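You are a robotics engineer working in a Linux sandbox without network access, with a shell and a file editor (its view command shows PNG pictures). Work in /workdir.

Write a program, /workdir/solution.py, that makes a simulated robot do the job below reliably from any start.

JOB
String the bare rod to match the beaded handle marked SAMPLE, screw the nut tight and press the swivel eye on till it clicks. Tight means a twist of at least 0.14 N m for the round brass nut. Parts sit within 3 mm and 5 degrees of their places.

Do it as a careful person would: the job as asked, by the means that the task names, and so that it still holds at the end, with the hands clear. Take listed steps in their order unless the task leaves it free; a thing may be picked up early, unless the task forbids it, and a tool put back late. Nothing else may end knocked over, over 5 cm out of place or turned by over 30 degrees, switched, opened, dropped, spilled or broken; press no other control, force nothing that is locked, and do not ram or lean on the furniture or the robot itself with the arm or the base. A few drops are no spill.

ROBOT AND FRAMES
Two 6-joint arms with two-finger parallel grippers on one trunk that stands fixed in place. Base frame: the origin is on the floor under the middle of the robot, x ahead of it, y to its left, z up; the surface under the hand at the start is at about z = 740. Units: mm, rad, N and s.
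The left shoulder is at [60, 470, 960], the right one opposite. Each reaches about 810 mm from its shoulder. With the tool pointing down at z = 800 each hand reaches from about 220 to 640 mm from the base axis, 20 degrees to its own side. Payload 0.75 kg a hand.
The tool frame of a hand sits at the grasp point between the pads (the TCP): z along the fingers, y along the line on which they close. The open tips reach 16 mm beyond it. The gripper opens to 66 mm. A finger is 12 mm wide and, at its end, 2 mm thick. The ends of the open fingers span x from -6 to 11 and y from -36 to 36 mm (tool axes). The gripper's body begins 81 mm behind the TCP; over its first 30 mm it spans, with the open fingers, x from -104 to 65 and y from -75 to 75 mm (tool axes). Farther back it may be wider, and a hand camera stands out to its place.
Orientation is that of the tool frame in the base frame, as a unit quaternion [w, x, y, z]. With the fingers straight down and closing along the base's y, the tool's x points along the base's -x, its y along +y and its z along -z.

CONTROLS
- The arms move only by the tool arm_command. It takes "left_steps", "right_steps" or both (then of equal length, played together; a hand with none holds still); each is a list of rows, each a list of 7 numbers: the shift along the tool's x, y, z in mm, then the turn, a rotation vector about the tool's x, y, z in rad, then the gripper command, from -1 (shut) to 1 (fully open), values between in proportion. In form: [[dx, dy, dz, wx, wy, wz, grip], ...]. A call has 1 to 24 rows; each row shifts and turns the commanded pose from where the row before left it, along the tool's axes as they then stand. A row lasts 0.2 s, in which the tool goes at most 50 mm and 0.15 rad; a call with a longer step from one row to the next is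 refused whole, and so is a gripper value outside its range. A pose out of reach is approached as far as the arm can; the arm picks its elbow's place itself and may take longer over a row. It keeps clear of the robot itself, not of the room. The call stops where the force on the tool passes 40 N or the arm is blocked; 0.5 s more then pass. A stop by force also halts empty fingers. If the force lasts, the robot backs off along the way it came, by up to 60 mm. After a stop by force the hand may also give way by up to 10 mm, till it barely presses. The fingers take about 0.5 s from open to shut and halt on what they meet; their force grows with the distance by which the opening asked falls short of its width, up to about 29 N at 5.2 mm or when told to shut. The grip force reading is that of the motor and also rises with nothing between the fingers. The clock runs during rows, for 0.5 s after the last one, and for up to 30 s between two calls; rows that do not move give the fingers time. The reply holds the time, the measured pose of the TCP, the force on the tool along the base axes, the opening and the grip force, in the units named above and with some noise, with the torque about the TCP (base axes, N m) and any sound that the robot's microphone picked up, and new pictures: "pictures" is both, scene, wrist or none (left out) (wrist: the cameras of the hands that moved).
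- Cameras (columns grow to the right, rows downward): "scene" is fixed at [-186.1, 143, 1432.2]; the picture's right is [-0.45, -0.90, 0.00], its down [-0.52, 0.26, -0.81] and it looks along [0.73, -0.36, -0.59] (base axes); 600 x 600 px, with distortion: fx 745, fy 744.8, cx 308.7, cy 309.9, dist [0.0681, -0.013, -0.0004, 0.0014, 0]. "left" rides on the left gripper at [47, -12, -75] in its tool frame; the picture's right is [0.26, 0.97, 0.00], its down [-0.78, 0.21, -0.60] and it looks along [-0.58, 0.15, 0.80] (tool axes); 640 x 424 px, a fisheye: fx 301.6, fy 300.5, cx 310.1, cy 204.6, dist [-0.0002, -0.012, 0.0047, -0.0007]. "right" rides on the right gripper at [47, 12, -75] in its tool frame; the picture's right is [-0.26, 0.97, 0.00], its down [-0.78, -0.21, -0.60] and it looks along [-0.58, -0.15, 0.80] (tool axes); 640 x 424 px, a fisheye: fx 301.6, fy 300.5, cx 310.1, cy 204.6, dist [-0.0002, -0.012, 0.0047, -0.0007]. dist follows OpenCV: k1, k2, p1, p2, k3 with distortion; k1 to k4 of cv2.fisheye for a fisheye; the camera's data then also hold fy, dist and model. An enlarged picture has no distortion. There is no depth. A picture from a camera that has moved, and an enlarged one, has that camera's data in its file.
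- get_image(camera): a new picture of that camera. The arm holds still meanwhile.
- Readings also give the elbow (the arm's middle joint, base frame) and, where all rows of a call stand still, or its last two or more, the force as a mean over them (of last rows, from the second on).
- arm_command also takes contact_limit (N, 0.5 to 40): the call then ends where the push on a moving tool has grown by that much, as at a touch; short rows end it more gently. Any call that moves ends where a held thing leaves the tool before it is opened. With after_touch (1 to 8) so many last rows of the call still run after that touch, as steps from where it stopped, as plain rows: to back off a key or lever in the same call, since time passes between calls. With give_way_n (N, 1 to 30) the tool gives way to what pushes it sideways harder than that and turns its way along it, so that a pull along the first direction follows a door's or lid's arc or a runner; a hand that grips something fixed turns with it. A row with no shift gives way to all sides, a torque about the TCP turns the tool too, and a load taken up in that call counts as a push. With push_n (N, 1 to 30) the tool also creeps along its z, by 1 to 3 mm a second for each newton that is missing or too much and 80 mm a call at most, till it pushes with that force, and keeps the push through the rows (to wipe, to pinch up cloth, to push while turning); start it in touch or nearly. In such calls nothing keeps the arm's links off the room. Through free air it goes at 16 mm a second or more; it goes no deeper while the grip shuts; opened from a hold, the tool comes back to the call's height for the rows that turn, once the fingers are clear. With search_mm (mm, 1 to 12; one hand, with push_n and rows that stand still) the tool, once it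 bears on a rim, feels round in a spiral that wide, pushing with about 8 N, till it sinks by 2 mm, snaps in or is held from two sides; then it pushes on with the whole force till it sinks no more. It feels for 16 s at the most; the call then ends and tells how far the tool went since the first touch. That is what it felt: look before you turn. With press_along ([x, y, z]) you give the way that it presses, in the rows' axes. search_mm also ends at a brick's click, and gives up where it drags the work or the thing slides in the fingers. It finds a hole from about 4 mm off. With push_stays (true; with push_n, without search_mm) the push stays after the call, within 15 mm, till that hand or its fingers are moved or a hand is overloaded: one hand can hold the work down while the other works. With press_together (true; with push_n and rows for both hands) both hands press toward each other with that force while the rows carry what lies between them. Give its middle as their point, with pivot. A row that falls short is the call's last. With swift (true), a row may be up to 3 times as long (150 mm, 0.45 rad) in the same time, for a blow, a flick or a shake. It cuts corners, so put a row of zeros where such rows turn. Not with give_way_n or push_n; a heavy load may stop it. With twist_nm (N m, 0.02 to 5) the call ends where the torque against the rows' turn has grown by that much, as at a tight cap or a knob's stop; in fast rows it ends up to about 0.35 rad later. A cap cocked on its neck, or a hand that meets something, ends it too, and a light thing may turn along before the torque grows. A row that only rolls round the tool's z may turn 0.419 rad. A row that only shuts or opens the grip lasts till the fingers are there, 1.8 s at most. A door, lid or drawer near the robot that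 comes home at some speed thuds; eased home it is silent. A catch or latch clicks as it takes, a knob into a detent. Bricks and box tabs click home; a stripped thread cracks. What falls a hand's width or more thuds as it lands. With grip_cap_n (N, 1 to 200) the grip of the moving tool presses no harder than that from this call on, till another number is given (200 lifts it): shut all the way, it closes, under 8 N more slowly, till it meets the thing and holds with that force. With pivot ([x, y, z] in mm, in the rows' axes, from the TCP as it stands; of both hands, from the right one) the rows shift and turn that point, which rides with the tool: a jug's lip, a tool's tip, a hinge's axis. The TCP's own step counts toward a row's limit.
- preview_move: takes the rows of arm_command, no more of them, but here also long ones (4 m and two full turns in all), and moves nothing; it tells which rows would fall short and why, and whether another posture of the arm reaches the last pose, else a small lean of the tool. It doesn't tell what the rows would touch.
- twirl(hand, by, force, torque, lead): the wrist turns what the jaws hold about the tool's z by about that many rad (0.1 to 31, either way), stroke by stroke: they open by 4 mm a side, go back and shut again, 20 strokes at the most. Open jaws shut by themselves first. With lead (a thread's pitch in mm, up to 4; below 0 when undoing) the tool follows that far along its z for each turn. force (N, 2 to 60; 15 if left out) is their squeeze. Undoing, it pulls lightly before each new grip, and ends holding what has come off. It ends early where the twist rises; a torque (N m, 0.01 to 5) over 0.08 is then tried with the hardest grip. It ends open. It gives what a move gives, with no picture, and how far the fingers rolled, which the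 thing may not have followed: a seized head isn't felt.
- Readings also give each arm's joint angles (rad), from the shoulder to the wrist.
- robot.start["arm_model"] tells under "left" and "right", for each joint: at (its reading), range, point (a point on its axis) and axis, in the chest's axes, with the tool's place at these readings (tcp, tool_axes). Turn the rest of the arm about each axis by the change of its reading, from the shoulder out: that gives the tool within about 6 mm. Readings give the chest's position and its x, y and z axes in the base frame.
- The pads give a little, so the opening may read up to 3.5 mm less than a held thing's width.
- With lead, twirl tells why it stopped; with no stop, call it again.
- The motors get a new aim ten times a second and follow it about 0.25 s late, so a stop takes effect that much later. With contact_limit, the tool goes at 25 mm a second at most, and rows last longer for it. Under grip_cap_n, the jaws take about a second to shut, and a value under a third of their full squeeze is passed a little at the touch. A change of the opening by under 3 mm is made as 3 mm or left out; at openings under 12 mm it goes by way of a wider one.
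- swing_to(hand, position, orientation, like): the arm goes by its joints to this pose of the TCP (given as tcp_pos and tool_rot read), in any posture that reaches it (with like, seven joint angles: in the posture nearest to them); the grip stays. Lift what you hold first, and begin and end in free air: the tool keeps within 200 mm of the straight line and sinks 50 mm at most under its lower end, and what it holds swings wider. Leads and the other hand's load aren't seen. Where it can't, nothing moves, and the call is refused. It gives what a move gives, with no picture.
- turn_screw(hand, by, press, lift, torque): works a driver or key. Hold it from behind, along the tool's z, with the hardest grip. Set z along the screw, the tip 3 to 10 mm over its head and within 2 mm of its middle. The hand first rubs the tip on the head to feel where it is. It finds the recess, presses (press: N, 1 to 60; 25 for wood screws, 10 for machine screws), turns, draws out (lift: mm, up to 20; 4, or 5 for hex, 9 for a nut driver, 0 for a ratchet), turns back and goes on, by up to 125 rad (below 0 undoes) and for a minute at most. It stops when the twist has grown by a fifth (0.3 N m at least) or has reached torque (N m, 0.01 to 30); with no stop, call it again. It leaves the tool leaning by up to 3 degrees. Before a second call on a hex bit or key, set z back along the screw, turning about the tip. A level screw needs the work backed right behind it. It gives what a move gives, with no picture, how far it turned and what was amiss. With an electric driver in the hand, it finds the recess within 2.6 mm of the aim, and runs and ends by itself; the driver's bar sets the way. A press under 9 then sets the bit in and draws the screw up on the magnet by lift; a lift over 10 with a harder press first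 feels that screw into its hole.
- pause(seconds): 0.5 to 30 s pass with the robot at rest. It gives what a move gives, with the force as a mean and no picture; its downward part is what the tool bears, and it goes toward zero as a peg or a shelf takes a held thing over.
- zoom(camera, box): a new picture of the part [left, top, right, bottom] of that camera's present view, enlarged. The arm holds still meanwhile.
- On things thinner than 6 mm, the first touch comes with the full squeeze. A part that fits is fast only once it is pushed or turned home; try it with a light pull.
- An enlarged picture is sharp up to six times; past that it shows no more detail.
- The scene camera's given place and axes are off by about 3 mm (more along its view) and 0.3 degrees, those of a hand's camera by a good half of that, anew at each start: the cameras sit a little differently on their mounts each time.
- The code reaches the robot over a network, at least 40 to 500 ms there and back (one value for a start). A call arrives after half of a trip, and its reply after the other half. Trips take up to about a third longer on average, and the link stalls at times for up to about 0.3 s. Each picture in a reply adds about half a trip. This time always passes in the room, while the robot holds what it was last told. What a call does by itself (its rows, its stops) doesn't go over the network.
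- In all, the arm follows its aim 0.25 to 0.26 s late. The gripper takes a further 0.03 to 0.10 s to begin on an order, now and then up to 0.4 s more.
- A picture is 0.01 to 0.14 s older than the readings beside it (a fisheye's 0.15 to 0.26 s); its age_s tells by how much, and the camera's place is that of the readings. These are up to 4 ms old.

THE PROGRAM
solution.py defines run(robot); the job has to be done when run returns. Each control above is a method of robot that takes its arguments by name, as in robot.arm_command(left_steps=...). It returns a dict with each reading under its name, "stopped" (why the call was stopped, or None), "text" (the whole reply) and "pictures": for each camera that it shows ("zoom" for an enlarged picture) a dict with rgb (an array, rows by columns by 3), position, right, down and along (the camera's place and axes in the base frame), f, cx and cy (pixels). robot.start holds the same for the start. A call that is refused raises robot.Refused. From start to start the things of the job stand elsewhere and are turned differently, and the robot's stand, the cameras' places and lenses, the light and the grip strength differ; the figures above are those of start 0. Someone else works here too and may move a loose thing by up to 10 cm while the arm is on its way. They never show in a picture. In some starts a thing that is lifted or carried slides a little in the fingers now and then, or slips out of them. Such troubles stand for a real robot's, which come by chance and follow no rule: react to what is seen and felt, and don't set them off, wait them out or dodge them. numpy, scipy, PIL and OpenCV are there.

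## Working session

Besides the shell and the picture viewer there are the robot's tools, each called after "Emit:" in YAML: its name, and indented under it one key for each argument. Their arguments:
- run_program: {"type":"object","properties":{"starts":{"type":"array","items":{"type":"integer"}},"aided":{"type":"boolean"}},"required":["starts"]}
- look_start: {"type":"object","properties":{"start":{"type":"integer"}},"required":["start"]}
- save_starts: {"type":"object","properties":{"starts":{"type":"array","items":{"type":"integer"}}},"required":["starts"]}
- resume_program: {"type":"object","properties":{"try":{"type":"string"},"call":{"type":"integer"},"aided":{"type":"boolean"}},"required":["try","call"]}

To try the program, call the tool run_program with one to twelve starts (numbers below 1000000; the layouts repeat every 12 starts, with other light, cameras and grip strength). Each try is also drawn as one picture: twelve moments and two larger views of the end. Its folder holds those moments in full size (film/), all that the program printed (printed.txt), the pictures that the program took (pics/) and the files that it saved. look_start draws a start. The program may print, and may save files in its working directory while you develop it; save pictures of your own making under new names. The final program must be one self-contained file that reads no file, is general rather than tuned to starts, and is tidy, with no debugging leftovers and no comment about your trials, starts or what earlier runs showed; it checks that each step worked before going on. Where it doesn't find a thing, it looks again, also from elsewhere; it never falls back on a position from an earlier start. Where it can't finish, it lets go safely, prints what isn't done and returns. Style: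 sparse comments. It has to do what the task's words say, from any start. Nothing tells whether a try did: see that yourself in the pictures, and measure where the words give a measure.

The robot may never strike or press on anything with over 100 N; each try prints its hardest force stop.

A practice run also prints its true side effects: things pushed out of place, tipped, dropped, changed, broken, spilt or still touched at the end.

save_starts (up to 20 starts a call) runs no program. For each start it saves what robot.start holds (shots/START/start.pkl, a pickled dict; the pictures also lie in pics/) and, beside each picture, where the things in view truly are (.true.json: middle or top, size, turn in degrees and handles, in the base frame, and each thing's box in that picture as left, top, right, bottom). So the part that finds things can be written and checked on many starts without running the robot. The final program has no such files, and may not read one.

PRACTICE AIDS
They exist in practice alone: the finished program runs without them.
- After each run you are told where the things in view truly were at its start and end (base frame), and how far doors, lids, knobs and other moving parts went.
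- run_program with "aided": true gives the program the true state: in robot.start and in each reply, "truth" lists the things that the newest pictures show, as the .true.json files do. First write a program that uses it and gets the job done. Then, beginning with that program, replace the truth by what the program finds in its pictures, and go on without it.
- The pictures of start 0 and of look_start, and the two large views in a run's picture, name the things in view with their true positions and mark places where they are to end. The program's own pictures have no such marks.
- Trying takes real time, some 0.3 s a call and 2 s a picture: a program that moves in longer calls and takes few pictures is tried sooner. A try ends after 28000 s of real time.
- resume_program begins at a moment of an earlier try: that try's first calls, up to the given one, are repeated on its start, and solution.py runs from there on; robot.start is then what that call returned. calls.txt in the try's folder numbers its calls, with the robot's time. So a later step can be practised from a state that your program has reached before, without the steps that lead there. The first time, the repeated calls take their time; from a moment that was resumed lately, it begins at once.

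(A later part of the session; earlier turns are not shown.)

```bash
cd /workdir && cat src/c_shapes.py src/cc_parts.py
```

```text
# ---------------------------------------------------------------- shapes and their outlines

def circle(radius, z, count=64):
    a = np.arange(count) * 2 * np.pi / count
    c, s = np.cos(a), np.sin(a)
    return np.column_stack([radius * c, radius * s, np.full(count, z)]), np.column_stack([-s, c, 0 * a])


class Turned:
    """A convex turned part; the profile (radius, z) runs from the lower mouth of its bore to the upper."""
    free_turns = 2

    def __init__(self, profile, sharp=None, bore=3.4, sink=1.25):
        self.profile = np.array(profile, float)
        self.radius = self.profile[:, 0].max()
        self.foot, self.top = self.profile[0, 1], self.profile[-1, 1]
        self.height = self.top - self.foot
        self.extent = float(np.linalg.norm(self.profile, axis=1).max())
        self.bore, self.sink = bore, sink
        self.normals = unit(np.diff(self.profile, axis=0)[:, ::-1] * [1, -1])
        self.sharp = np.ones(len(profile), bool) if sharp is None else np.isin(np.arange(len(profile)), sharp)
        rings = [circle(r, z) for r, z in self.profile]
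        self.rings, self.tangents = np.array([r[0] for r in rings]), rings[0][1]
        self.skin = self.rings[:, ::4].reshape(-1, 3)
        self.bodies = [self.skin]

    def outline(self, eye):
        """Visible edges from eye (part's frame): points, tangents and whether each is on the silhouette."""
        radial = eye[0] * self.tangents[:, 1] - eye[1] * self.tangents[:, 0]
        n, start = self.normals, self.profile[:-1]
        front = n[:, :1] * (radial - start[:, :1]) + n[:, 1:] * (eye[2] - start[:, 1:]) > 0
        below, above = np.vstack([front[:1], front]), np.vstack([front, front[-1:]])
        rim = below != above
        crease = below & above & self.sharp[:, None]
        crease[[0, -1], ::2] = False
        i, j = np.nonzero(rim | crease)
        points, tangents, outer = [self.rings[i, j]], [self.tangents[j]], [rim[i, j]]
        away, bearing = np.hypot(eye[0], eye[1]) + 1e-9, np.arctan2(eye[1], eye[0])
        for k in np.nonzero(front.any(1) & ~front.all(1))[0]:
            a, b = self.profile[k], self.profile[k + 1]
            half = np.arccos(np.clip((a[0] + n[k, 1] / n[k, 0] * (a[1] - eye[2])) / away, -1, 1))
            count = int(norm(b - a) * away / norm(eye) + 0.5)
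            rz = a + (np.arange(count)[:, None] + 0.5) / max(count, 1) * (b - a)
            for side in (-half, half) if count else ():
                lift = np.array([heading(bearing + side), UP])
                points.append(rz @ lift)
                tangents.append(np.tile(unit(b - a) @ lift, (count, 1)))
                outer.append(np.ones(count, bool))
        for end, sign in ((0, -1), (-1, 1)):
            mouth, z = self.profile[end]
            over = sign * (eye[2] - z)
            if self.bore and over > 0:
                p, t = circle(self.bore, z - sign * self.sink, 24)
                through = p[:, :2] + (eye[:2] - p[:, :2]) * self.sink / (over + self.sink)
                seen = np.linalg.norm(through, axis=1) < mouth - 0.2
                points.append(p[seen])
                tangents.append(t[seen])
                outer.append(np.zeros(seen.sum(), bool))
        return np.vstack(points), np.vstack(tangents), np.concatenate(outer)


class Stepped(Turned):
    """A turned part that may hide some of its own edges."""

    def outline(self, eye):
        points, tangents, outer = super().outline(eye)
        walk = points[:, None] + unit(eye - points)[:, None] * np.arange(1, 24)[:, None]
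        wall = np.interp(walk[..., Z], self.profile[:, 1], self.profile[:, 0], left=0, right=0)
        seen = (np.hypot(walk[..., X], walk[..., Y]) > wall - 0.2).all(1)
        return points[seen], tangents[seen], outer[seen]


class Eye:
    """The swivel eye: a socket about the origin, open toward -z, under a ring in the xz plane."""
    free_turns = 3

    def __init__(self, radius=8.05, height=13.1, ring=10.45, wire=2.48, centre=18.1, chamfer=0.85, mouth=4.3):
        h = height / 2
        self.socket = Turned([(mouth, -h), (radius - chamfer, -h), (radius, chamfer - h),
                              (radius, h - chamfer), (radius - chamfer, h), (0, h)], sharp=range(5), bore=0)
        self.radius, self.ring, self.wire, self.centre = radius, ring, wire, centre
        self.foot, self.top = -h, centre + ring + wire
        self.height = self.top - self.foot
        self.extent = self.top
        hoop = np.array([circle(ring + wire * np.cos(a), wire * np.sin(a), 16)[0] for a in np.arange(6) * np.pi / 3])
        hoop = hoop[..., [0, 2, 1]] + centre * UP
        self.skin = np.vstack([self.socket.skin, *hoop])
        self.bodies = [self.socket.skin] + [hoop[:, [k - 1, k]].reshape(-1, 3) for k in range(16)]

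    def outline(self, eye):
        points, tangents, outer = self.socket.outline(eye)
        core, along = (v[:, [0, 2, 1]] for v in circle(self.ring, 0, 48))
        core = core + self.centre * UP
        sight = unit(eye - points)
        offset = core[None] - points[:, None]
        ahead = np.maximum(np.einsum("ijk,ik->ij", offset, sight), 0)
        seen = ((offset ** 2).sum(-1) - ahead ** 2).min(1) > (self.wire + 0.1) ** 2
        aside = self.wire * unit(np.cross(along, eye - core))
        wire, along = np.vstack([core + aside, core - aside]), np.vstack([along, along])
        sight = unit(eye - wire)
        walk = wire[:, None] + sight[:, None] * np.arange(0, 36, 1.5)[:, None]
        in_socket = (np.hypot(walk[..., 0], walk[..., 1]) < self.radius + 0.2) & (abs(walk[..., 2]) < 0.2 - self.foot)
        in_ring = np.hypot(np.hypot(walk[..., 0], walk[..., 2] - self.centre) - self.ring, walk[..., 1]) < self.wire - 0.1
        clear = ~(in_socket | in_ring).any(1)
        return (np.vstack([points[seen], wire[clear]]), np.vstack([tangents[seen], along[clear]]),
                np.concatenate([outer[seen], np.ones(clear.sum(), bool)]))


class Wires:
    """Straight edges that are always in sight."""
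    free_turns = 3

    def __init__(self, segments, spacing=1.0):
        runs = [np.linspace(a, b, int(norm(np.subtract(b, a)) / spacing) + 3)[1:-1] for a, b in segments]
        self.points = np.vstack(runs)
        self.tangents = np.vstack([np.tile(unit(np.subtract(b, a)), (len(r), 1)) for r, (a, b) in zip(runs, segments)])

    def outline(self, eye):
        return self.points, self.tangents, np.ones(len(self.points), bool)


def finger_edges(opening):
    edges = np.array([[(8.8, 0, 16.0), (-0.7, -0.1, 15.4)], [(-0.6, -0.3, 15.3), (-9.0, 2.1, -9.0)],
                      [(8.65, 1.8, 16.0), (13.1, 9.8, -4.0)]]) + [0, opening / 2, 0]
    return Wires(np.vstack([edges, edges * [1, -1, 1]]), 0.7)


def rectangle(x, y, z):
    corners = [(-x, -y, z), (x, -y, z), (x, y, z), (-x, y, z)]
    return list(zip(corners, corners[1:] + corners[:1]))


def mirrored(upper, **details):
    return Turned([(r, -z) for r, z in upper[::-1]] + upper, **details)


def barrel(half):
    return mirrored([(13.8, half - 5.15), (12.8, half - 2.42), (10.4, half - 0.92), (6.5, half), (4.6, half)],
                    sharp=(0, 9))


SHAPES = {
    "bead": barrel(9.12),
    "long": barrel(15.1),
    "spacer": mirrored([(12.5, 3.2), (11.7, 4.0), (4.65, 4.0)]),
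    "nut": mirrored([(10.0, 3.7), (9.2, 4.5), (4.0, 4.5)], sink=0.7),
    "cup": Turned([(4.65, -6), (8.5, -6), (12, -2), (12, 5.45), (11.45, 6), (4.65, 6)]),
    "eye": Eye(),
}
CUP_BASE = Wires(list(zip(circle(8.5, -6, 32)[0], np.roll(circle(8.5, -6, 32)[0], 1, 0))))
ROD_END = Turned([(3, -45), (3, -22), (3, -1), (2, 0), (0, 0)], sharp=(1, 3), bore=0)
CROWN = Stepped([(10, -18.2), (10, -10.8), (9.2, -10), (3, -10), (3, -1), (2, 0), (0, 0)], sharp=(0, 1, 2, 5), bore=0)
PLATE, BLOCK, COLLAR = (40, 45, 8), (20, 26, 47.4), 55.0
STAND = Wires(rectangle(*PLATE) + rectangle(*BLOCK), 3)


def edge_heights(view, grid, normals, blur):
    """Height of the colour step along each row's normal at the pixels of that row."""
    gx, gy = view.slopes(grid, blur)
    nx, ny = normals[:, None, :1], normals[:, None, 1:]
    across, along = ((gx * nx + gy * ny) ** 2).sum(-1), ((gx * ny - gy * nx) ** 2).sum(-1)
    return np.sqrt(np.maximum(across - 3 * along, 0))


def drawn(view, shape, pose):
    points, tangents, outer = shape.outline(pose.R.T @ (view.pose.p - pose.p))
    points = pose(points)
    pixels = view.project(points)
    normals = unit(view.project(points + 0.1 * tangents @ pose.R.T) - pixels)[:, ::-1] * [1, -1]
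    return points, pixels, normals, outer


def match_edges(view, shape, pose, reach):
    """For each outline point: its place, the offset to the edge in the picture (mm), a weight, and the offset's slope."""
    points, pixels, normals, outer = drawn(view, shape, pose)
    scale = view.scale(pose.p)
    span = max(reach * scale, 2.0)
    offsets = np.linspace(-span, span, 15)
    height = edge_heights(view, pixels[:, None] + normals[:, None] * offsets[:, None], normals, span / 7)
    left, mid, right = height[:, :-2], height[:, 1:-1], height[:, 2:]
    merit = mid / (mid + 12) * ((mid >= left) & (mid > right)) * np.exp(-(offsets[1:-1] / span) ** 2)
    pick = np.arange(len(points)), merit.argmax(1)
    bend = np.maximum(2 * mid[pick] - left[pick] - right[pick], 1e-6)
    shift = offsets[1:-1][pick[1]] + np.clip((right[pick] - left[pick]) / (2 * bend), -0.5, 0.5) * span / 7
    weight = mid[pick] ** 2 / (mid[pick] ** 2 + 36) * (merit[pick] > 0) * view.shows(pixels)
    slope = np.einsum("kij,ij->ik", view.project(points + 0.1 * np.eye(3)[:, None]) - pixels, normals) / (0.1 * scale)
    return points, shift / scale, weight, slope


def fit(view, shape, pose, reaches=(3, 2, 1.4, 1, 0.7, 0.5, 0.35, 0.35), depth_slack=20.0, turn_slack=0.3):
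    """Moves a shape's pose until its outline lies on the picture's edges."""
    start = pose
    sight = unit(pose.p - view.pose.p)
    for reach in reaches:
        points, offset, weight, slope = match_edges(view, shape, pose, reach)
        axes = pose.R[:, :shape.free_turns]
        J = np.hstack([slope, np.cross(points - pose.p, slope) @ axes])
        noise = max(reach, 2 / view.scale(pose.p)) / 4
        prior = np.diag([1e-3] * 3 + [turn_slack ** -2] * shape.free_turns)
        prior[:3, :3] += np.outer(sight, sight) / depth_slack ** 2
        gone = np.concatenate([pose.p - start.p, cv2.Rodrigues(pose.R @ start.R.T)[0].ravel() @ axes])
        step = np.zeros(len(gone))
        for wide in (3, 1.5, 1):
            w = weight / (1 + ((offset - J @ step) / (wide * noise)) ** 2) ** 2 / (3 * noise) ** 2
            step = np.linalg.solve(J.T * w @ J + prior, J.T * w @ offset - prior @ gone)
        pose = Pose(pose.p + step[:3], turn(axes @ step[3:]) @ pose.R)
    return pose


def support(view, shape, pose):
    """The share of a shape's outline that lies on edges, as far as the picture shows it."""
    tolerance = max(0.15, 0.8 / view.scale(pose.p))
    _, offset, weight, _ = match_edges(view, shape, pose, 3 * tolerance)
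    _, pixels, _, outer = drawn(view, shape, pose)
    worth = np.where(outer, 1.0, 0.5)
    return float(worth @ (weight * np.exp(-0.5 * (offset / tolerance) ** 2)) / max(worth @ view.shows(pixels), worth.sum() / 2))


# ---------------------------------------------------------------- finding the loose parts

FORMS = {"brown": ["bead"], "black": ["bead"], "yellow": ["bead"], "red": ["long"], "cream": ["spacer"],
         "teal": ["spacer"], "pink": ["spacer"], "brass": ["cup", "nut", "eye"]}
GLARE = {"brass": ("cream", "yellow")}
GLARE_ANGLE = 0.12  # A level face mirrors the lamps when it is seen from straight above.
HELD, LIKELY, SURE = 0.33, 0.45, 0.58
FLIP = turn([np.pi, 0, 0])
CLOSE = (1.4, 1, 0.7, 0.5, 0.35, 0.35)


class Part:
    """A loose part; `up` tells which way its z has to point on the rod (0: either)."""

    def __init__(self, colour, form, pose=None, score=0.0, up=0):
        self.colour, self.form, self.pose, self.score, self.up = colour, form, pose, score, up
        self.mark, self.failed = None, []

    def __str__(self):
        return f"{self.colour} {'bead' if self.form == 'long' else self.form}"

    def resembles(self, other):
        return str(self) == str(other) and (self.form != "cup" or self.pose.z @ other.pose.z > 0)

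    @property
    def shape(self):
        return SHAPES[self.form]

    @property
    def skin(self):
        return self.pose(self.shape.skin)

    @property
    def axis(self):
        """The bore's direction, upward."""
        return self.pose.z * np.copysign(1, self.pose.z[2])

    @property
    def mouth(self):
        """For a held part: the end of the bore that meets the rod, with z up the bore and y along the closing line."""
        z = self.up * self.pose.z
        x = unit(np.cross([0, 1, 0], z))
        return Pose(self.pose.p + z * self.shape.foot, np.column_stack([x, np.cross(z, x), z]))

    @property
    def flat(self):
        return angle(self.axis, UP) < 0.15


def surest(*parts):
    return max(parts, key=lambda part: part.score)


def silhouette(view, shape, pose):
    mask = np.zeros(view.labels.shape, np.uint8)
    for body in shape.bodies:
        view.paint(mask, pose(body))
    return mask


def grown(mask, pixels):
    return cv2.distanceTransform(1 - mask, cv2.DIST_L2, 3) <= pixels


def likeness(view, colour, form, pose, known=False):
    """How well (0 to 1) a part at this pose explains the picture's edges and colours."""
    shape, scale = SHAPES[form], view.scale(pose.p) / 2
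    inside, seen, mask = silhouette(view, shape, pose), view.hidden[::2, ::2] == 0, view.mask(colour, *GLARE.get(colour, ()))
    around = grown(inside, 3 * scale + 2) & ~grown(inside, 0.7 * scale + 1) & seen
    inside = (inside > 0) & seen
    if not inside.any() or not around.any():
        return 0.0
    filled = min(1.0, mask[inside].mean() / 0.55, view.mask(colour)[inside].mean() / 0.2)
    if known:
        filled, mask = max(filled, 0.65), view.mask(colour)
    elif colour == "cream" and angle(view.pose.p - pose.p, UP) < GLARE_ANGLE:
        filled *= 0.6
    if form == "cup" and angle(pose.p - view.pose.p, pose.z) < 0.5:
        filled *= min(1.0, 0.4 + 2 * support(view, CUP_BASE, pose))
    return support(view, shape, pose) * filled * (1 - 0.6 * mask[around].mean())


def attitudes(form, level):
    """Ways for a part to lie: at level 0 the usual ones, then leaning on something, then on its side."""
    if form == "eye":
        ways = [[(1.8, 0)], [(1.45, 0), (2.1, 0)], [(0, 0), (1.75, 0.6), (1.75, -0.6)]][level]
        return [turn(UP * a) @ turn([tilt, 0, 0]) @ turn(UP * roll) for tilt, roll in ways for a in np.arange(24) * np.pi / 12]
    tilt, count = [(0, 1), (0.62, 7), (1.5, 8)][level]
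    ends = [np.eye(3), FLIP] if form == "cup" else [np.eye(3)]
    return [turn(tilt * heading(a)) @ end for a in np.arange(count) * (np.pi if level == 2 else 2 * np.pi) / count for end in ends]


def shifts(view, shape, pose, spread, pitch):
    """Places within `spread` mm across the line of sight, and how well the shape's outline meets edges at each."""
    _, pixels, normals, _ = drawn(view, shape, pose)
    steps = np.arange(-(spread // pitch), spread // pitch + 1) * pitch
    places = pose.p + np.array(list(product(steps, steps))) @ swing(UP, pose.p - view.pose.p)[:, :2].T
    grid = pixels[:, None] + view.project(places) - view.project(pose.p)
    height = edge_heights(view, grid, normals, 0.6 * pitch * view.scale(pose.p)) * view.shows(grid)
    return places, (height / (height + 10)).mean(0)


def first_guesses(view, form, level, point):
    shape, guesses = SHAPES[form], []
    middle = view.on_level(view.project(point), BENCH + 4 - shape.foot)
    for R in attitudes(form, level):
        pose = Pose(middle - 0.37 * (shape.top + shape.foot) * R[:, Z], R)
        places, merit = shifts(view, shape, pose, min(12, 0.6 * shape.extent), 1.5)
        guesses.append((merit.max(), Pose(places[merit.argmax()], R)))
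    return [pose for _, pose in sorted(guesses, key=lambda guess: -guess[0])[:4]]


def recognise(view, colour, point, depth_slack, forms=None, enough=0.72):
    """The part of a colour that best explains the blob at a point."""
    best = Part(colour, FORMS[colour][0], Pose(point), 0.0)
    for level in range(3):
        rough = []
        for form in forms or FORMS[colour]:
            for pose in first_guesses(view, form, level, point):
                pose = fit(view, SHAPES[form], pose, (3, 2.2, 1.6, 1.1, 0.8), depth_slack, 0.1 if form == "eye" else 0.3)
                rough.append((support(view, SHAPES[form], pose), form, pose))
        for _, form, pose in sorted(rough, key=lambda r: -r[0])[:3]:
            pose = fit(view, SHAPES[form], pose, CLOSE, depth_slack)
            afloat = max(0, abs(pose(SHAPES[form].skin)[:, Z].min() - BENCH - 4) - 12)
            best = surest(best, Part(colour, form, pose, likeness(view, colour, form, pose) - 0.02 * level - 0.03 * afloat))
        if best.form == "cup":
            best = surest(best, refit(view, Part(colour, "cup", best.pose @ Pose(2 * UP, FLIP)), depth_slack))
        if best.score > enough:
            break
    return best


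def blobs(view, colours, size=8.0):
    """Places at bench height where the picture has a patch of these colours, by default about as large as a part."""
    mask = view.mask(*colours).astype(np.float32)
    scale = view.scale(view.on_level(view.size / 2, BENCH)) / 2
    shrink = float(np.clip(4 / size / scale, 0.05, 1))
    mask = cv2.resize(mask, None, fx=shrink, fy=shrink, interpolation=cv2.INTER_AREA)
    sigma = max(size * scale * shrink, 1.0)
    heat = cv2.GaussianBlur(mask, (0, 0), sigma, borderType=cv2.BORDER_CONSTANT) - cv2.GaussianBlur(mask, (0, 0), 3 * sigma)
    peak = cv2.dilate(heat, np.ones((2 * int(1.5 * sigma) + 1,) * 2, np.uint8))
    rows, columns = np.nonzero((heat == peak) & (heat > 0.2))
    pixels = (np.column_stack([columns, rows]) + 0.5) * view.size[0] / mask.shape[1] - 0.5
    return [view.on_level(pixel, BENCH + 10) for pixel in pixels]


def refit(view, part, depth_slack):
    """The same part, fitted again from near its last pose."""
    pose = fit(view, part.shape, part.pose, (4, 3, 2), depth_slack, 0.02)
    pose = fit(view, part.shape, pose, (2, *CLOSE), depth_slack)
    return Part(part.colour, part.form, pose, likeness(view, part.colour, part.form, pose, part.score > SURE))


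def locate(view, shape, pose, spread, depth_slack):
    """Seeks an upright shape within `spread` mm across the line of sight; returns its pose and support."""
    pitch, found = max(1.0, spread / 12), []
    places, merit = shifts(view, shape, pose, spread, pitch)
    while len(found) < 4 and merit.max() > 0:
        place = places[merit.argmax()]
        merit[np.linalg.norm(places - place, axis=1) < 2.5 * pitch] = 0
        seen = fit(view, shape, Pose(place, pose.R), (2 * pitch, 1.5 * pitch, *CLOSE), depth_slack, 0.015)
        found.append((seen, support(view, shape, seen)))
    return max(found, key=lambda entry: entry[1], default=(pose, 0.0))


def raised_ground(view, part):
    """Points on boards and plates about a part that lies on the bench; None if it lies on one of them."""
    scale, floor = view.scale(part.pose.p) / 2, part.skin[:, Z].min()
    free = ~grown(silhouette(view, part.shape, part.pose), 1.0 * scale)
    mask = cv2.morphologyEx(view.mask("board", "wood") * free, cv2.MORPH_OPEN, np.ones((int(1.5 * scale) | 1,) * 2, np.uint8))
    ring = view.project(circle(part.shape.radius + 4, floor)[0] + [*part.pose.p[:2], 0]) / 2
    if sample(mask, ring).sum() > sample(view.mask("bench") * free, ring).sum() and (part.flat or part.form == "eye"):
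        return None
    steps = np.arange(-39, 40, 3)
    points = np.array([(x, y, 6.5) for x in steps for y in steps]) + [*part.pose.p[:2], floor]
    pixels = view.project(points + 1.5 * UP)
    return points[view.shows(pixels) & (sample(mask, pixels / 2) > 0)]


def parts_in(view, depth_slack):
    """All that looks like a loose part, the surest first."""
    found = []
    for colour in FORMS:
        for point in blobs(view, [colour]):
            if 190 < point[X] < 860 and abs(point[Y]) < 900 and view.shows(view.project(point), 10 * view.scale(point)):
                found.append(recognise(view, colour, point, depth_slack))
                if colour == "cream":
                    found.append(recognise(view, "brass", point, depth_slack, ["cup", "nut"], 0.0))
    kept = []
    for part in sorted(found, key=lambda part: -part.score):
        if part.score > 0.12 and all(norm(part.skin.mean(0) - other.skin.mean(0)) > 19 for other in kept):
            kept.append(part)
    return kept


def stands_in(view):
    """For each stand in the picture: its support, its foot and the share of label yellow on it."""
    found = []
    for point in blobs(view, ["wood", "yellow"], 26):
        seen, _ = locate(view, STAND, Pose([*point[:2], BENCH]), 42, 10)
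        seen = fit(view, STAND, Pose(view.on_level(view.project(seen.p), BENCH)), (3, 2, *CLOSE), 2, 0.002)
        if view.shows(view.project(seen.p), 35 * view.scale(seen.p)):
            area = view.paint(np.zeros(view.labels.shape, np.uint8), seen(STAND.points))
            found.append((support(view, STAND, seen), seen.p, float(view.mask("yellow")[area > 0].mean())))
    return found


def read_beads(view, foot):
    """The colours between the brass ends of an upright handle, from below, and the share of the picture that agrees."""
    toward = np.arctan2(*(view.pose.p - foot)[1::-1])
    ring = np.array([12.5 * heading(toward + a) for a in np.linspace(-0.7, 0.7, 9)])
    pixels = view.project(foot + ring + (COLLAR + np.arange(230.0))[:, None, None] * UP) / 2
    sums = {colour: np.r_[0, np.cumsum(sample(view.mask(colour), pixels).mean(1))] for colour in FORMS}
    ways = {z: (sums["brass"][z] - 0.3 * z, []) for z in range(5, 20)}
    for z in range(10, 200):
        for colour, slack in product(list(FORMS)[:-1], (-1, 0, 1)):
            below = z - round(SHAPES[FORMS[colour][0]].height) + slack
            if below in ways:
                merit = ways[below][0] + sums[colour][z] - sums[colour][below] - 0.3 * (z - below) - 0.7 * abs(slack)
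                ways[z] = max(ways.get(z, (-np.inf,)), (merit, ways[below][1] + [colour]))
    merit, colours, z = max((merit + sums["brass"][z + 14] - sums["brass"][z], colours, z) for z, (merit, colours) in ways.items())
    return colours, (merit + 0.3 * z) / (z + 14)
```

```bash
cd /workdir && cat src/g_job.py; cat tmp/t37.py; cat dev/vis.py
```

```text
# ---------------------------------------------------------------- the bench as far as it is known

class Stuck(Exception):
    """The job can't be finished."""


class Bench:
    """Knows where things are, and looks for them."""

    def __init__(self, robot):
        self.robot = robot
        self.arms = [Arm(robot, "right"), Arm(robot, "left")]
        self.main, self.helper = self.arms
        self.parts, self.stands = [], []
        self.rod = self.sample = self.tip = self.tip_mark = self.lost = self.last_seen = None
        self.stack, self.top = BENCH + COLLAR, ROD_END
        self.cells = np.array([(x, y, BENCH) for x in range(200, 800, 8) for y in range(-760, 761, 8)], float)
        self.seen, self.bare = np.zeros((2, len(self.cells)), bool)

    def other(self, arm):
        return self.helper if arm is self.main else self.main

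    def solid(self, arm, but=None, rod=True):
        """Balls around all that the arm has to keep clear of."""
        (tool, wrist, _, elbow), _ = self.other(arm).links(self.other(arm).q)
        found = [DECK, balls(np.linspace(elbow, wrist, 6), 55), balls(np.linspace(wrist, tool, 4)[:3], 105)]
        for part in self.parts:
            if part is not but and part.score > LIKELY:
                found.append(balls(part.skin[::3], 1.5))
            elif part is not but and part.colour == "brass":
                found.append(balls([*part.pose.p[:2], BENCH + 24], 20))
        if self.tip is not None:
            found += [stand_balls(self.rod), stand_balls(self.sample), post_balls(self.sample, self.tip[Z] + 32, 15),
                      post_balls(self.rod, self.stack, 15)] + [post_balls(self.tip, self.tip[Z], 5, self.stack)] * rod
        return np.vstack(found)

    def go(self, arm, pose, but=None):
        travel(arm, pose, self.solid(arm, but))

    def park(self, arm):
        azimuth = np.copysign(0.45, arm.shoulder[Y])
        pose = Pose(arm.shoulder + 265 * heading(azimuth) + 125 * UP, leaning(azimuth, 0))
        if norm(arm.tool.p - pose.p) > 40:
            self.go(arm, pose)

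    def face(self, arm, point, direction, distance, radius):
        """Takes a hand's camera to where it sees a point; returns the view, or None if it can't."""
        solid = self.solid(arm)
        if self.tip is None:
            distance = max(distance, 1.25 * (BENCH + 400 - point[Z]))
        pose = plan_view(arm, point, direction, distance, solid)
        if pose is not None:
            self.park(self.other(arm))
            arm.jaws = arm.jaws if arm.load else 66.0
            self.go(arm, pose)
            return arm.look(point, radius)

    def note(self, view, depth_slack):
        """Takes in what a view shows of the bench; returns the parts in it."""
        if self.tip is None:
            self.stands += stands_in(view)
        else:
            for foot, top in ((self.sample, self.tip[Z] + 32), (self.rod, self.stack + 3)):
                post = np.vstack([circle(18, z, 12)[0] for z in (BLOCK[Z], top - BENCH)])
                view.hiding([foot + post, foot + (CORNERS + UP) * BLOCK * [1.05, 1.05, 0.5]])
        pixels = view.project(self.cells + 4 * UP)
        shown = view.shows(pixels, 12) & ((self.cells - view.pose.p) @ view.pose.z > 0)
        self.seen |= shown
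        self.bare[shown] = sample(view.mask("bench"), pixels / 2)[shown]
        found, known = parts_in(view, depth_slack), list(self.parts)
        for part in found:
            same = [old for old in known if norm(old.pose.p - part.pose.p) < (32 if old.colour == part.colour else 15)]
            old = min(same, key=lambda old: norm(old.pose.p - part.pose.p), default=None)
            if not old:
                self.parts.append(part)
            elif part.score > (min(old.score, SURE) if part.resembles(old) else old.score):
                known.remove(old)
                old.colour, old.form, old.pose, old.score = part.colour, part.form, part.pose, part.score
            if part.score > LIKELY:
                self.parts = [p for p in self.parts if p.score > LIKELY or norm(p.pose.p - part.skin.mean(0)) > 26]
        dbg('  note', REC.n, *[f"{p} {p.pose.p.round()} {p.score:.2f};" for p in found if p.score > .3])
        return found

    def scan(self):
        """Goes over the bench with the scene camera."""
        for arm in self.arms:
            self.park(arm)
        camera = View(self.robot.start["pictures"]["scene"])
        for x, y in product((310, 490, 670), range(-630, 631, 180)):
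            point = np.array([x, y, BENCH])
            if camera.shows(camera.project(point), -25 * camera.scale(point)) and (self.tip is None or abs(y - self.tip[Y]) < 520):
                view = zoom(self.robot, "scene", camera, point, 145)
                view.hiding(DECK_EDGE + (CORNERS - [1, -1, 1]) * [40, 100, 40] + [0, side, 0] for side in range(-600, 600, 200))
                for arm in self.arms:
                    view.hiding(middle + CORNERS * (half + 12) @ axes.T for middle, axes, half in zip(*arm.boxes(arm.q, arm.opening)))
                self.note(view, 3)

    def look_down(self, point, distance=380.0):
        for arm in sorted(self.arms, key=lambda arm: arm.distance(point) - 120 * (arm is self.main)):
            view = self.face(arm, np.array([*point[:2], BENCH]), -UP, distance, 0.4 * distance)
            if view:
                return self.note(view, 8)

    def search(self, found, hints=()):
        """Looks, first where it is likeliest and then everywhere, until found() holds."""
        def looks():
            for place in hints:
                yield self.look_down(place, 230)
            if self.last_seen is not None:
                self.seen[:] = False
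                yield self.scan()
            middle = self.cells.mean(0) if self.rod is None else self.rod
            near = np.exp(-np.linalg.norm(self.cells - (middle if self.last_seen is None else self.last_seen), axis=1) / 150)
            left = abs(self.cells[:, Y] - middle[Y]) < 520
            while left.sum() > 100:
                worth = near * left * np.where(self.seen, 0.05, 1.0)
                spots = self.cells[left][::7]
                spot = max(spots, key=lambda spot: worth @ (np.linalg.norm(self.cells - spot, axis=1) < 100))
                left &= np.linalg.norm(self.cells - spot, axis=1) > 110
                yield self.look_down(spot)

        return found() or any(found() for _ in looks())

    def two_stands(self):
        best = sorted((stand for stand in self.stands if stand[0] > 0.3), key=lambda stand: -stand[0])
        pair = best[:1] + [stand for stand in best if norm(stand[1] - best[0][1]) > 80][:1]
        return len(pair) == 2 and sorted(pair, key=lambda stand: stand[2])

    def read_handle(self, foot, side=0.0):
        """The colours on a handle, seen from the front or from one side, or None if they are not clear."""
        toward = heading(self.main.azimuth(foot) + side) - 0.8 * UP
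        view = self.face(self.main, foot + 130 * UP, toward, 380, 140)
        if view:
            seen, score = locate(view, STAND, Pose(foot), 40, 12)
            seen = fit(view, STAND, seen, (3, 2, 2, *CLOSE), 10, 0.08)
            view.pose = Pose(foot) @ seen.inverse() @ view.pose
            colours, share = read_beads(view, foot)
            dbg('  handle', REC.n, score, seen.p - foot, turn_of(seen.R), share, colours)
            return colours if share > 0.6 and colours else None

    def find_tip(self, view, spread):
        arm = self.main
        guesses = [Pose(self.tip + deeper * unit(self.tip - view.pose.p)) for deeper in (0, -3, 3)]
        seen, score = max((locate(view, self.top, guess, spread, 3 + spread) for guess in guesses), key=lambda found: found[1])
        dbg('  tip', REC.n, score, seen.p, seen.p - self.tip, seen.z)
        if score < 0.45:
            raise Setback("the rod's tip is not seen")
        arm.sight(self.tip_mark, seen.p, norm(seen.p - view.pose.p) / (20 * self.top.radius))
        moved = arm.calibrate()
        eye, ray = moved(view.pose.p), moved.R @ unit(seen.p - view.pose.p)
        self.tip = eye + ray * ((self.tip_mark.p - eye) @ ray)
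        dbg('   calib', arm.offset * 100, arm.shoulder - arm.motors.shoulder, self.tip_mark.p, self.tip)

    def sight_stand(self, arm, mark, side):
        """Calibrates an arm on a stand, which is square to the bench."""
        view = self.face(arm, mark.p + 30 * UP, 0.55 * heading(arm.azimuth(mark.p) + side) - UP, 400, 125)
        if view:
            seen, _ = locate(view, STAND, Pose(mark.p), 55 if len(arm.sightings) < 2 else 25, 12)
            seen = fit(view, STAND, seen, (4, 3, 2, 2, *CLOSE), 12, 0.08)
            score = support(view, STAND, seen)
            dbg('  stand', REC.n, score, seen.p - mark.p, turn_of(seen.R))
            if score > 0.45:
                arm.sight(mark, seen.p, 5.0)
                arm.plumb(seen.z, 0.015)
                arm.calibrate()
                dbg('   calib', arm.offset * 100, arm.shoulder - arm.motors.shoulder, mark.p)

    def refine_camera(self, arm):
        view = arm.look(arm.tool.p, 45)
        view.hidden[:], view.pose = 0, arm.tool.inverse() @ view.pose
        arm.find_camera(view)

    def raise_hands(self):
        for arm in self.arms:
            arm.take_aim()
            arm.line(arm.in_reach(arm.tool.shifted(max(0, BENCH + 330 - arm.tool.p[Z]) * UP - 60 * heading(arm.q[0]))), 20, rest=0)

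    def survey(self):
        """Finds the stands and the loose parts; returns the colours on the sample."""
        self.scan()
        for arm in self.arms:
            self.refine_camera(arm)
        dbg('stands', self.stands)
        if not self.search(self.two_stands):
            raise Stuck("the rod and the sample were not found")
        self.rod, self.sample = (foot for _, foot, _ in self.two_stands())
        self.main, self.helper = sorted(self.arms, key=lambda arm: arm.distance(self.rod))
        self.tip = self.rod + 240 * UP
        eye = View(self.robot.start["pictures"]["scene"]).pose.p
        posts = np.vstack([post_balls(self.sample, self.tip[Z] + 30, 17), post_balls(self.rod, self.stack, 17, BENCH + 10)])
        self.parts = [part for part in self.parts if sight_gap(eye, part.pose.p, posts) > 0]
        self.seen &= np.array([sight_gap(eye, cell, posts) > 12 for cell in self.cells])
        marks = [Mark(foot, [4, 4, 1]) for foot in (self.rod, self.sample)]
        for mark, side in ((marks[0], 0.0), (marks[1], 0.0)):
            self.sight_stand(self.main, mark, side)
        self.rod, self.sample = (mark.p for mark in marks)
        colours = next(filter(None, (self.read_handle(self.sample, side) for side in (0, 0.6, -0.6))), None)
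        if not colours:
            raise Stuck("the sample could not be read")
        self.tip = self.rod + (COLLAR + 43 + sum(round(SHAPES[FORMS[colour][0]].height) for colour in colours)) * UP
        self.tip_mark = Mark(self.tip, [2, 2, 6])
        for side in (0.9, -0.9):
            view = self.face(self.main, self.tip, 0.7 * heading(self.main.azimuth(self.tip) + side) - UP, 170, 45)
            self.find_tip(view, 15)
        return colours


"""tone samples of true parts in real overexposed views"""
exec(open('tmp/t35.py').read().split("if __name__")[0])
P={r['n']:f for f,c,r in pics_of('runs/028_start20')}; ims=[]
col={'bench':(0,90,0),'board':(90,110,160),'wood':(200,160,110),'brass':(200,160,0),'yellow':(255,255,0),'brown':(120,60,0),'red':(255,0,0),'black':(0,0,0),'cream':(255,255,255),'teal':(0,200,200),'pink':(255,130,200),'white':(150,255,150)}
for n in map(int,sys.argv[1:]):
    v=load(P[n]); lab=sum(v.mask(c)[...,None]*np.uint8(k) for c,k in col.items())
    ims+= [cv2.resize(v.rgb,(400,400),interpolation=cv2.INTER_AREA),cv2.resize(lab,(400,400),interpolation=0)]
mosaic(ims[0::2]+ims[1::2],len(ims)//2)
import sys, json, glob, pickle, os
import numpy as np, cv2
from PIL import Image
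np.set_printoptions(precision=2, suppress=True, linewidth=200)
_src = ''.join(open(f).read() for f in sorted(glob.glob('/workdir/src/*.py')))
open('/workdir/tmp/_sol.py', 'w').write(_src)
exec(compile(_src, '/workdir/tmp/_sol.py', 'exec'))
def dbg(*a): pass
def pic(path):
    path = path[:-4] if path.endswith('.png') else path
    d = json.load(open(path + '.json')); d['rgb'] = np.asarray(Image.open(path + '.png').convert('RGB')); return d
def load(path): return View(pic(path))
def overlay(view, items, size=None, crop=None):
    im = view.rgb.copy(); k = 2
    im = cv2.resize(im, None, fx=k, fy=k, interpolation=cv2.INTER_CUBIC)
    for shape, pose in items:
        _, px, _, outer = drawn(view, shape, pose)
        for p, o in zip((px + 0.5) * k - 0.5, outer):
            if np.abs(p).max() < 5000: cv2.circle(im, (int(p[0] * 16), int(p[1] * 16)), 40, (255, 0, 255) if o else (0, 255, 255), -1, cv2.LINE_AA, 4)
    if crop:
        c = view.project(items[0][1].p) * k; r = crop * view.scale(items[0][1].p) * k
        im = cv2.getRectSubPix(im, (int(2 * r), int(2 * r)), tuple(float(x) for x in c))
    if size: im = cv2.resize(im, (size, int(size * im.shape[0] / im.shape[1])), interpolation=cv2.INTER_AREA)
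    return im
def label(im, text):
    im = np.ascontiguousarray(im)
    for i, t in enumerate(text.split('\n')):
        cv2.putText(im, t, (3, 13 + 14 * i), 0, 0.42, (0, 0, 0), 3, cv2.LINE_AA); cv2.putText(im, t, (3, 13 + 14 * i), 0, 0.42, (255, 255, 0), 1, cv2.LINE_AA)
    return im
def mosaic(ims, cols, out='/workdir/tmp/a.png'):
    h = max(i.shape[0] for i in ims); w = max(i.shape[1] for i in ims)
    W = np.zeros((h * -(-len(ims) // cols), w * cols, 3), np.uint8)
    for k, i in enumerate(ims): W[k // cols * h:k // cols * h + i.shape[0], k % cols * w:k % cols * w + i.shape[1]] = i
    Image.fromarray(W).save(out)
KINDS={'brass end cup':('cup','brass'),'brown bead':('bead','brown'),'black bead':('bead','black'),'yellow bead':('bead','yellow'),'long red bead':('long','red'),'cream spacer':('spacer','cream'),'teal spacer':('spacer','teal'),'pink spacer':('spacer','pink'),'round brass nut':('nut','brass'),'swivel eye':('eye','brass')}
def truth_of(d):
    T={}
    for n,name,kw,r in pickle.load(open(d+'/log.pkl','rb')):
        for t in r.get('truth') or []:
            if not any(k[0]==t['name'] and norm(np.array(k[1])-t['centre'])<5 for k in T): T[t['name'],tuple(t['centre'])]=t
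    return list(T.values())
def pics_of(d):
    """(file, camera, last reading) for each picture after the start"""
    fs=[f for f in sorted(glob.glob(d+'/pics/*.png'),key=lambda f:int(os.path.basename(f).split('_')[0])) if '/000_' not in f]; out=[]; last=None
    for n,name,kw,r in pickle.load(open(d+'/log.pkl','rb')):
        if 'right_tcp_pos' in r: last=r
        if name in ('zoom','get_image') and len(out)<len(fs): out.append((fs[len(out)],kw['camera'],dict(last,n=n)))
    return out
class Stub:
    def __init__(s, d):
        s.d = d; s.pics = {r['n']: f for f, c, r in pics_of(d)}; s.n = 0; s.t = 0
        s.start = dict(pickle.load(open(d + '/log.pkl', 'rb'))[0][3])
        s.start['pictures'] = {c: dict(p, rgb=np.zeros((600, 600, 3) if c == 'scene' else (424, 640, 3), 'uint8')) for c, p in s.start['pictures'].items()}
    def zoom(s, camera, box): return {'pictures': {'zoom': pic(s.pics[s.n])}}
def restore(d, n):
    global REC
    class U(pickle.Unpickler):
        def persistent_load(s, n): return globals()[n]
    job = U(open(f'{d}/job{n}.pkl', 'rb')).load(); REC = job.robot = Stub(d); REC.n = n
    for a in job.arms: a.robot = REC; a.lens['rgb'] = np.zeros((424, 640, 3), 'uint8')
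    return job
def saves(d): return sorted(int(f.split('job')[-1][:-4]) for f in glob.glob(d + '/job*.pkl'))
```

```bash
cd /workdir && sed -n 1,175p src/h_work.py
```

```text
# ---------------------------------------------------------------- the work

FREE_RUN = {"nut": 13.0, "eye": 7.0}
JOINT_STIFFNESS = np.array([43, 265, 227, 30, 37, 10.4]) * 1e3


class Job(Bench):

    # -- picking up and putting down

    def candidates(self, wanted, least):
        def cost(part):
            return (self.main.distance(part.pose.p) / 500 + len(part.failed) - 8 * min(part.score, 0.65)
                    - 3 * wanted.up * part.pose.z[Z] * (part.form == "cup"))
        return sorted((part for part in self.parts if str(part) == str(wanted) and part.score > least), key=cost)

    def choose(self, wanted):
        def found():
            return any(part.form != "cup" or wanted.up * part.pose.z[Z] > -0.5 or part.failed for part in self.candidates(wanted, SURE))

        self.search(found, [part.pose.p for part in self.candidates(wanted, 0.3)[:3]])
        if not self.candidates(wanted, LIKELY):
            raise Stuck(f"no {wanted} was found")
        return self.candidates(wanted, LIKELY)[0]

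    def inspect(self, arm, part, radius, wide=False):
        """Looks at a part with a hand camera and updates its pose; returns balls on the raised ground about it."""
        view, name, was = arm.look(part.skin.mean(0), radius), str(part), part.pose.p
        seen, part.score = refit(view, part, 10), 0.0
        if wide or seen.score < SURE:
            for other in self.note(view, 12):
                if str(other) == name and norm(other.pose.p - was) < 32 and other.score > seen.score + 0.05:
                    seen = other
        dbg('  inspect', REC.n, part, seen.score, seen.pose.p, seen.pose.p - was, np.degrees(angle(seen.pose.z, UP)))
        if seen.score < max(LIKELY, part.score - 0.05):
            self.parts = [p for p in self.parts if p.score > 0]
            self.lost = was
            raise Setback(f"the {name} is not where it was")
        raised = raised_ground(view, seen)
        if not part.mark or part.mark[0] is not arm or norm(seen.pose.p - was) > 10:
            lying = seen.pose.p + (BENCH - seen.skin[:, Z].min()) * UP
            part.mark = arm, Mark(lying, [20, 20, 20 if raised is None else 0.7 if seen.flat else 1.2])
        mark, trust = part.mark[1], np.interp(seen.score, (0.58, 0.78), (0.25, 1))
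        if seen.score > SURE:
            arm.sight(mark, seen.pose.p, norm(seen.pose.p - view.pose.p) / 150 / trust)
        if seen.score > 0.65 and seen.flat:
            arm.plumb(seen.axis, 0.02)
        moved = arm.calibrate()
        pose, ray = moved @ seen.pose, moved.R @ unit(seen.pose.p - view.pose.p)
        part.colour, part.form, part.score = seen.colour, seen.form, seen.score
        part.pose = pose.shifted((1 - trust) * np.clip((mark.p - pose.p) @ ray, -4, 4) * ray)
        self.parts += [part] * (part not in self.parts)
        dbg('   calib', arm.offset * 100, arm.shoulder - arm.motors.shoulder, part.pose.p, 'raised', None if raised is None else len(raised))
        return balls([] if raised is None else moved(raised), 1.5)

    def grasp_for(self, arm, part, up, ground=balls([], 0), slack=6.0, near=None):
        down = -up * part.pose.z if up else -part.axis
        at_rod = self.main.upright(self.tip + 28 * UP + 18 * heading(self.main.azimuth(self.tip)), 0)
        least = 1.2 * angle(at_rod.z, -UP) * (arm is self.main)

        def bias(axes):
            lean = np.arccos(np.clip(axes[..., Z] @ down, -1, 1))
            again = sum(abs(axes[..., Y] @ tried[:, Y]) > 0.9 for hand, tried in part.failed if hand is arm)
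            cost = np.minimum(lean ** 2, 1.5 * lean)
            if part.form == "eye":
                cost = 0.25 * cost + 0.7 * (axes[..., X] @ down < 0) * (arm is self.main)
            return cost + 3 * (lean < least - 0.01) + 0.7 * again

        grasp = plan_grasp(arm, part, self.solid(arm, part), ground, bias, slack, near)
        dbg('  grasp', arm.name, *([grasp.cost, grasp.opening, arm.joints(grasp.over(part)), 'lean', angle(grasp.R[:, Z], -UP), least] if grasp else []))
        return grasp

    def approach(self, arm, part, up, grasp):
        """Brings the open fingers about a part, looking anew as they come nearer."""
        arm.jaws = 56.0
        for height, radius in ((80, 70), (45, 45)):
            self.go(arm, grasp.over(part, height), part)
            was = part.pose
            ground = self.inspect(arm, part, radius, wide=height > 50)
            if part.form == "cup" and up * part.pose.z[Z] < -0.5 < up * was.z[Z]:
                raise Setback("that cup lies the other way up")
            grasp = self.grasp_for(arm, part, up, ground, 1.0, arm.q)
            if not grasp:
                raise Setback(f"there is no room to take the {part}")
        self.go(arm, grasp.over(part, 45), part)
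        arm.jaws = grasp.opening
        arm.line(grasp.over(part, part.skin[:, Z].max() - part.pose.p[Z] + 14), 7)
        was, score = part.pose, part.score
        self.inspect(arm, part, 30)
        if max(score, part.score) < SURE and not part.failed:
            raise Setback(f"that may not be the {part}")
        if norm(was.p - part.pose.p) > 7 or abs(was.z @ part.pose.z) < 0.97:
            raise Setback(f"the {part} has moved")
        arm.settle(grasp.over(part, 9), across=1.5, along=3, tries=2)
        arm.line(grasp.over(part, 3.5), 4, rest=0)
        arm.settle(grasp.over(part), across=1.5, pace=3, tries=4)

    def take(self, arm, part, up, grasp):
        try:
            self.approach(arm, part, up, grasp)
            tool = arm.tool
            arm.set_jaws(0.0)
            dbg('  closed', REC.n, arm.opening)
            if not arm.holds(part.shape):
                raise Setback(f"the fingers missed the {part}")
        except Setback:
            part.failed.append((arm, arm.tool.R))
            raise
        hold = tool.inverse() @ part.pose
        self.parts.remove(part)
        arm.load = Part(part.colour, part.form, Pose(hold.p * [1, 0, 1], hold.R), part.score, up or np.copysign(1, part.pose.z[Z]))
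        arm.line(tool.shifted(45 * UP), 9)
        self.check_load(arm)

    def check_load(self, arm, view=None):
        """Finds how the load sits between the fingers."""
        load, tool = arm.load, arm.tool
        view = view or arm.look(tool(load.skin.mean(0)), load.shape.extent + 8)
        square = load.pose.turned(swing(load.pose.z, load.pose.z * [1, 0, 1]))
        guesses = [square, load.pose] + [square.shifted(by) for by in ((4, 0, 0), (-4, 0, 0), (0, 0, 5))]
        guesses += [square.turned(about(Y, tilt)) for tilt in (0.4, -0.4, 0.8, -0.8)]
        guesses += [square.turned(about(X, tilt)) for tilt in (0.3, -0.3)]
        seen = Part(load.colour, load.form, tool @ load.pose)
        for guess in guesses:
            seen = surest(seen, refit(view, Part(load.colour, load.form, tool @ guess, 1.0), 4))
            if seen.score > 0.75:
                break
        hold = tool.inverse() @ seen.pose
        dbg('  load', REC.n, seen.score, arm.opening, hold.p, hold.p - load.pose.p, np.degrees(angle(hold.z, load.pose.z)), hold.z)
        load.score = seen.score
        if seen.score > HELD:
            load.pose = hold

    def free_spots(self, arm):
        """Bare places on the bench that this arm and the main one reach well, the best first."""
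        solid = self.solid(arm)
        taken = np.vstack([self.cells[~self.bare], solid[solid[:, Z] < BENCH + 30, :3]])
        room = cKDTree(taken[:, :2]).query(self.cells[:, :2])[0]
        cost = 6 * shortfall(room, 65) + np.maximum(0, 300 - self.cells[:, X]) ** 2 / 5000
        for hand, easy in ((arm, 590), (self.main, 550)):
            away = np.linalg.norm((self.cells - hand.shoulder)[:, :2], axis=1)
            cost += (np.maximum(0, away - easy) ** 2 + np.maximum(0, 400 - away) ** 2) / 8000
        for foot in (self.rod, self.sample):
            cost += np.maximum(0, 140 - np.linalg.norm(self.cells - foot, axis=1)) ** 2 / 2500
        cost[room < 26] = np.inf
        while np.isfinite(cost.min()):
            spot = self.cells[cost.argmin()]
            cost[np.linalg.norm(self.cells - spot, axis=1) < 50] = np.inf
            yield spot

    def plan_put(self, arm, spot):
        """The tool's pose that lays the load on a spot, as nearly the right way up as can be; or None."""
        load, solid, best = arm.load, self.solid(arm), (np.inf, None)
        if load.form == "eye":
            lies = [(0, about(X, 1.8)), (0, about(X, -1.8))]
        else:
            lies = [(abs(tilt), about(Y, tilt) @ load.mouth.R.T @ load.pose.R) for tilt in (0, 0.25, -0.25, 1.5, -1.5, 1.7, -1.7, np.pi)]
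        for (cost, R), yaw in product(lies, np.arange(24) * np.pi / 12):
            pose = Pose(spot - (load.shape.skin @ R[Z]).min() * UP, about(Z, yaw) @ R) @ load.pose.inverse()
            postures = [arm.joints(pose.shifted(height * UP)) for height in (0, 50)]
            cost = 4 * cost + 2 * shortfall(arm.ease(postures).min(), 0.45)
            if arm.ease(postures).min() > 0.02 and cost < best[0]:
                gaps, lowest = arm.gaps(postures, arm.opening + 14, solid)
                cost += 5 * shortfall(gaps.min(), 25) + 0.1 * norm((postures[1] - arm.q)[[3, 5]])
                if gaps.min() > 6 and lowest[:, FINGER_BOXES:].min() > BENCH + 12 and cost < best[0]:
                    best = cost, pose.shifted(max(0, BENCH + 0.5 - lowest.min()) * UP)
        return best[1]

    def put_down(self, arm):
        pose = next(filter(None, (self.plan_put(arm, spot) for spot in islice(self.free_spots(arm), 6))), None)
        if not pose:
            raise Stuck(f"there is no place to put the {arm.load} down")
        dbg('  put', pose.p, arm.joints(pose))
        self.go(arm, pose.shifted(50 * UP))
        arm.line(pose.shifted(7 * UP), 8, rest=0)
```

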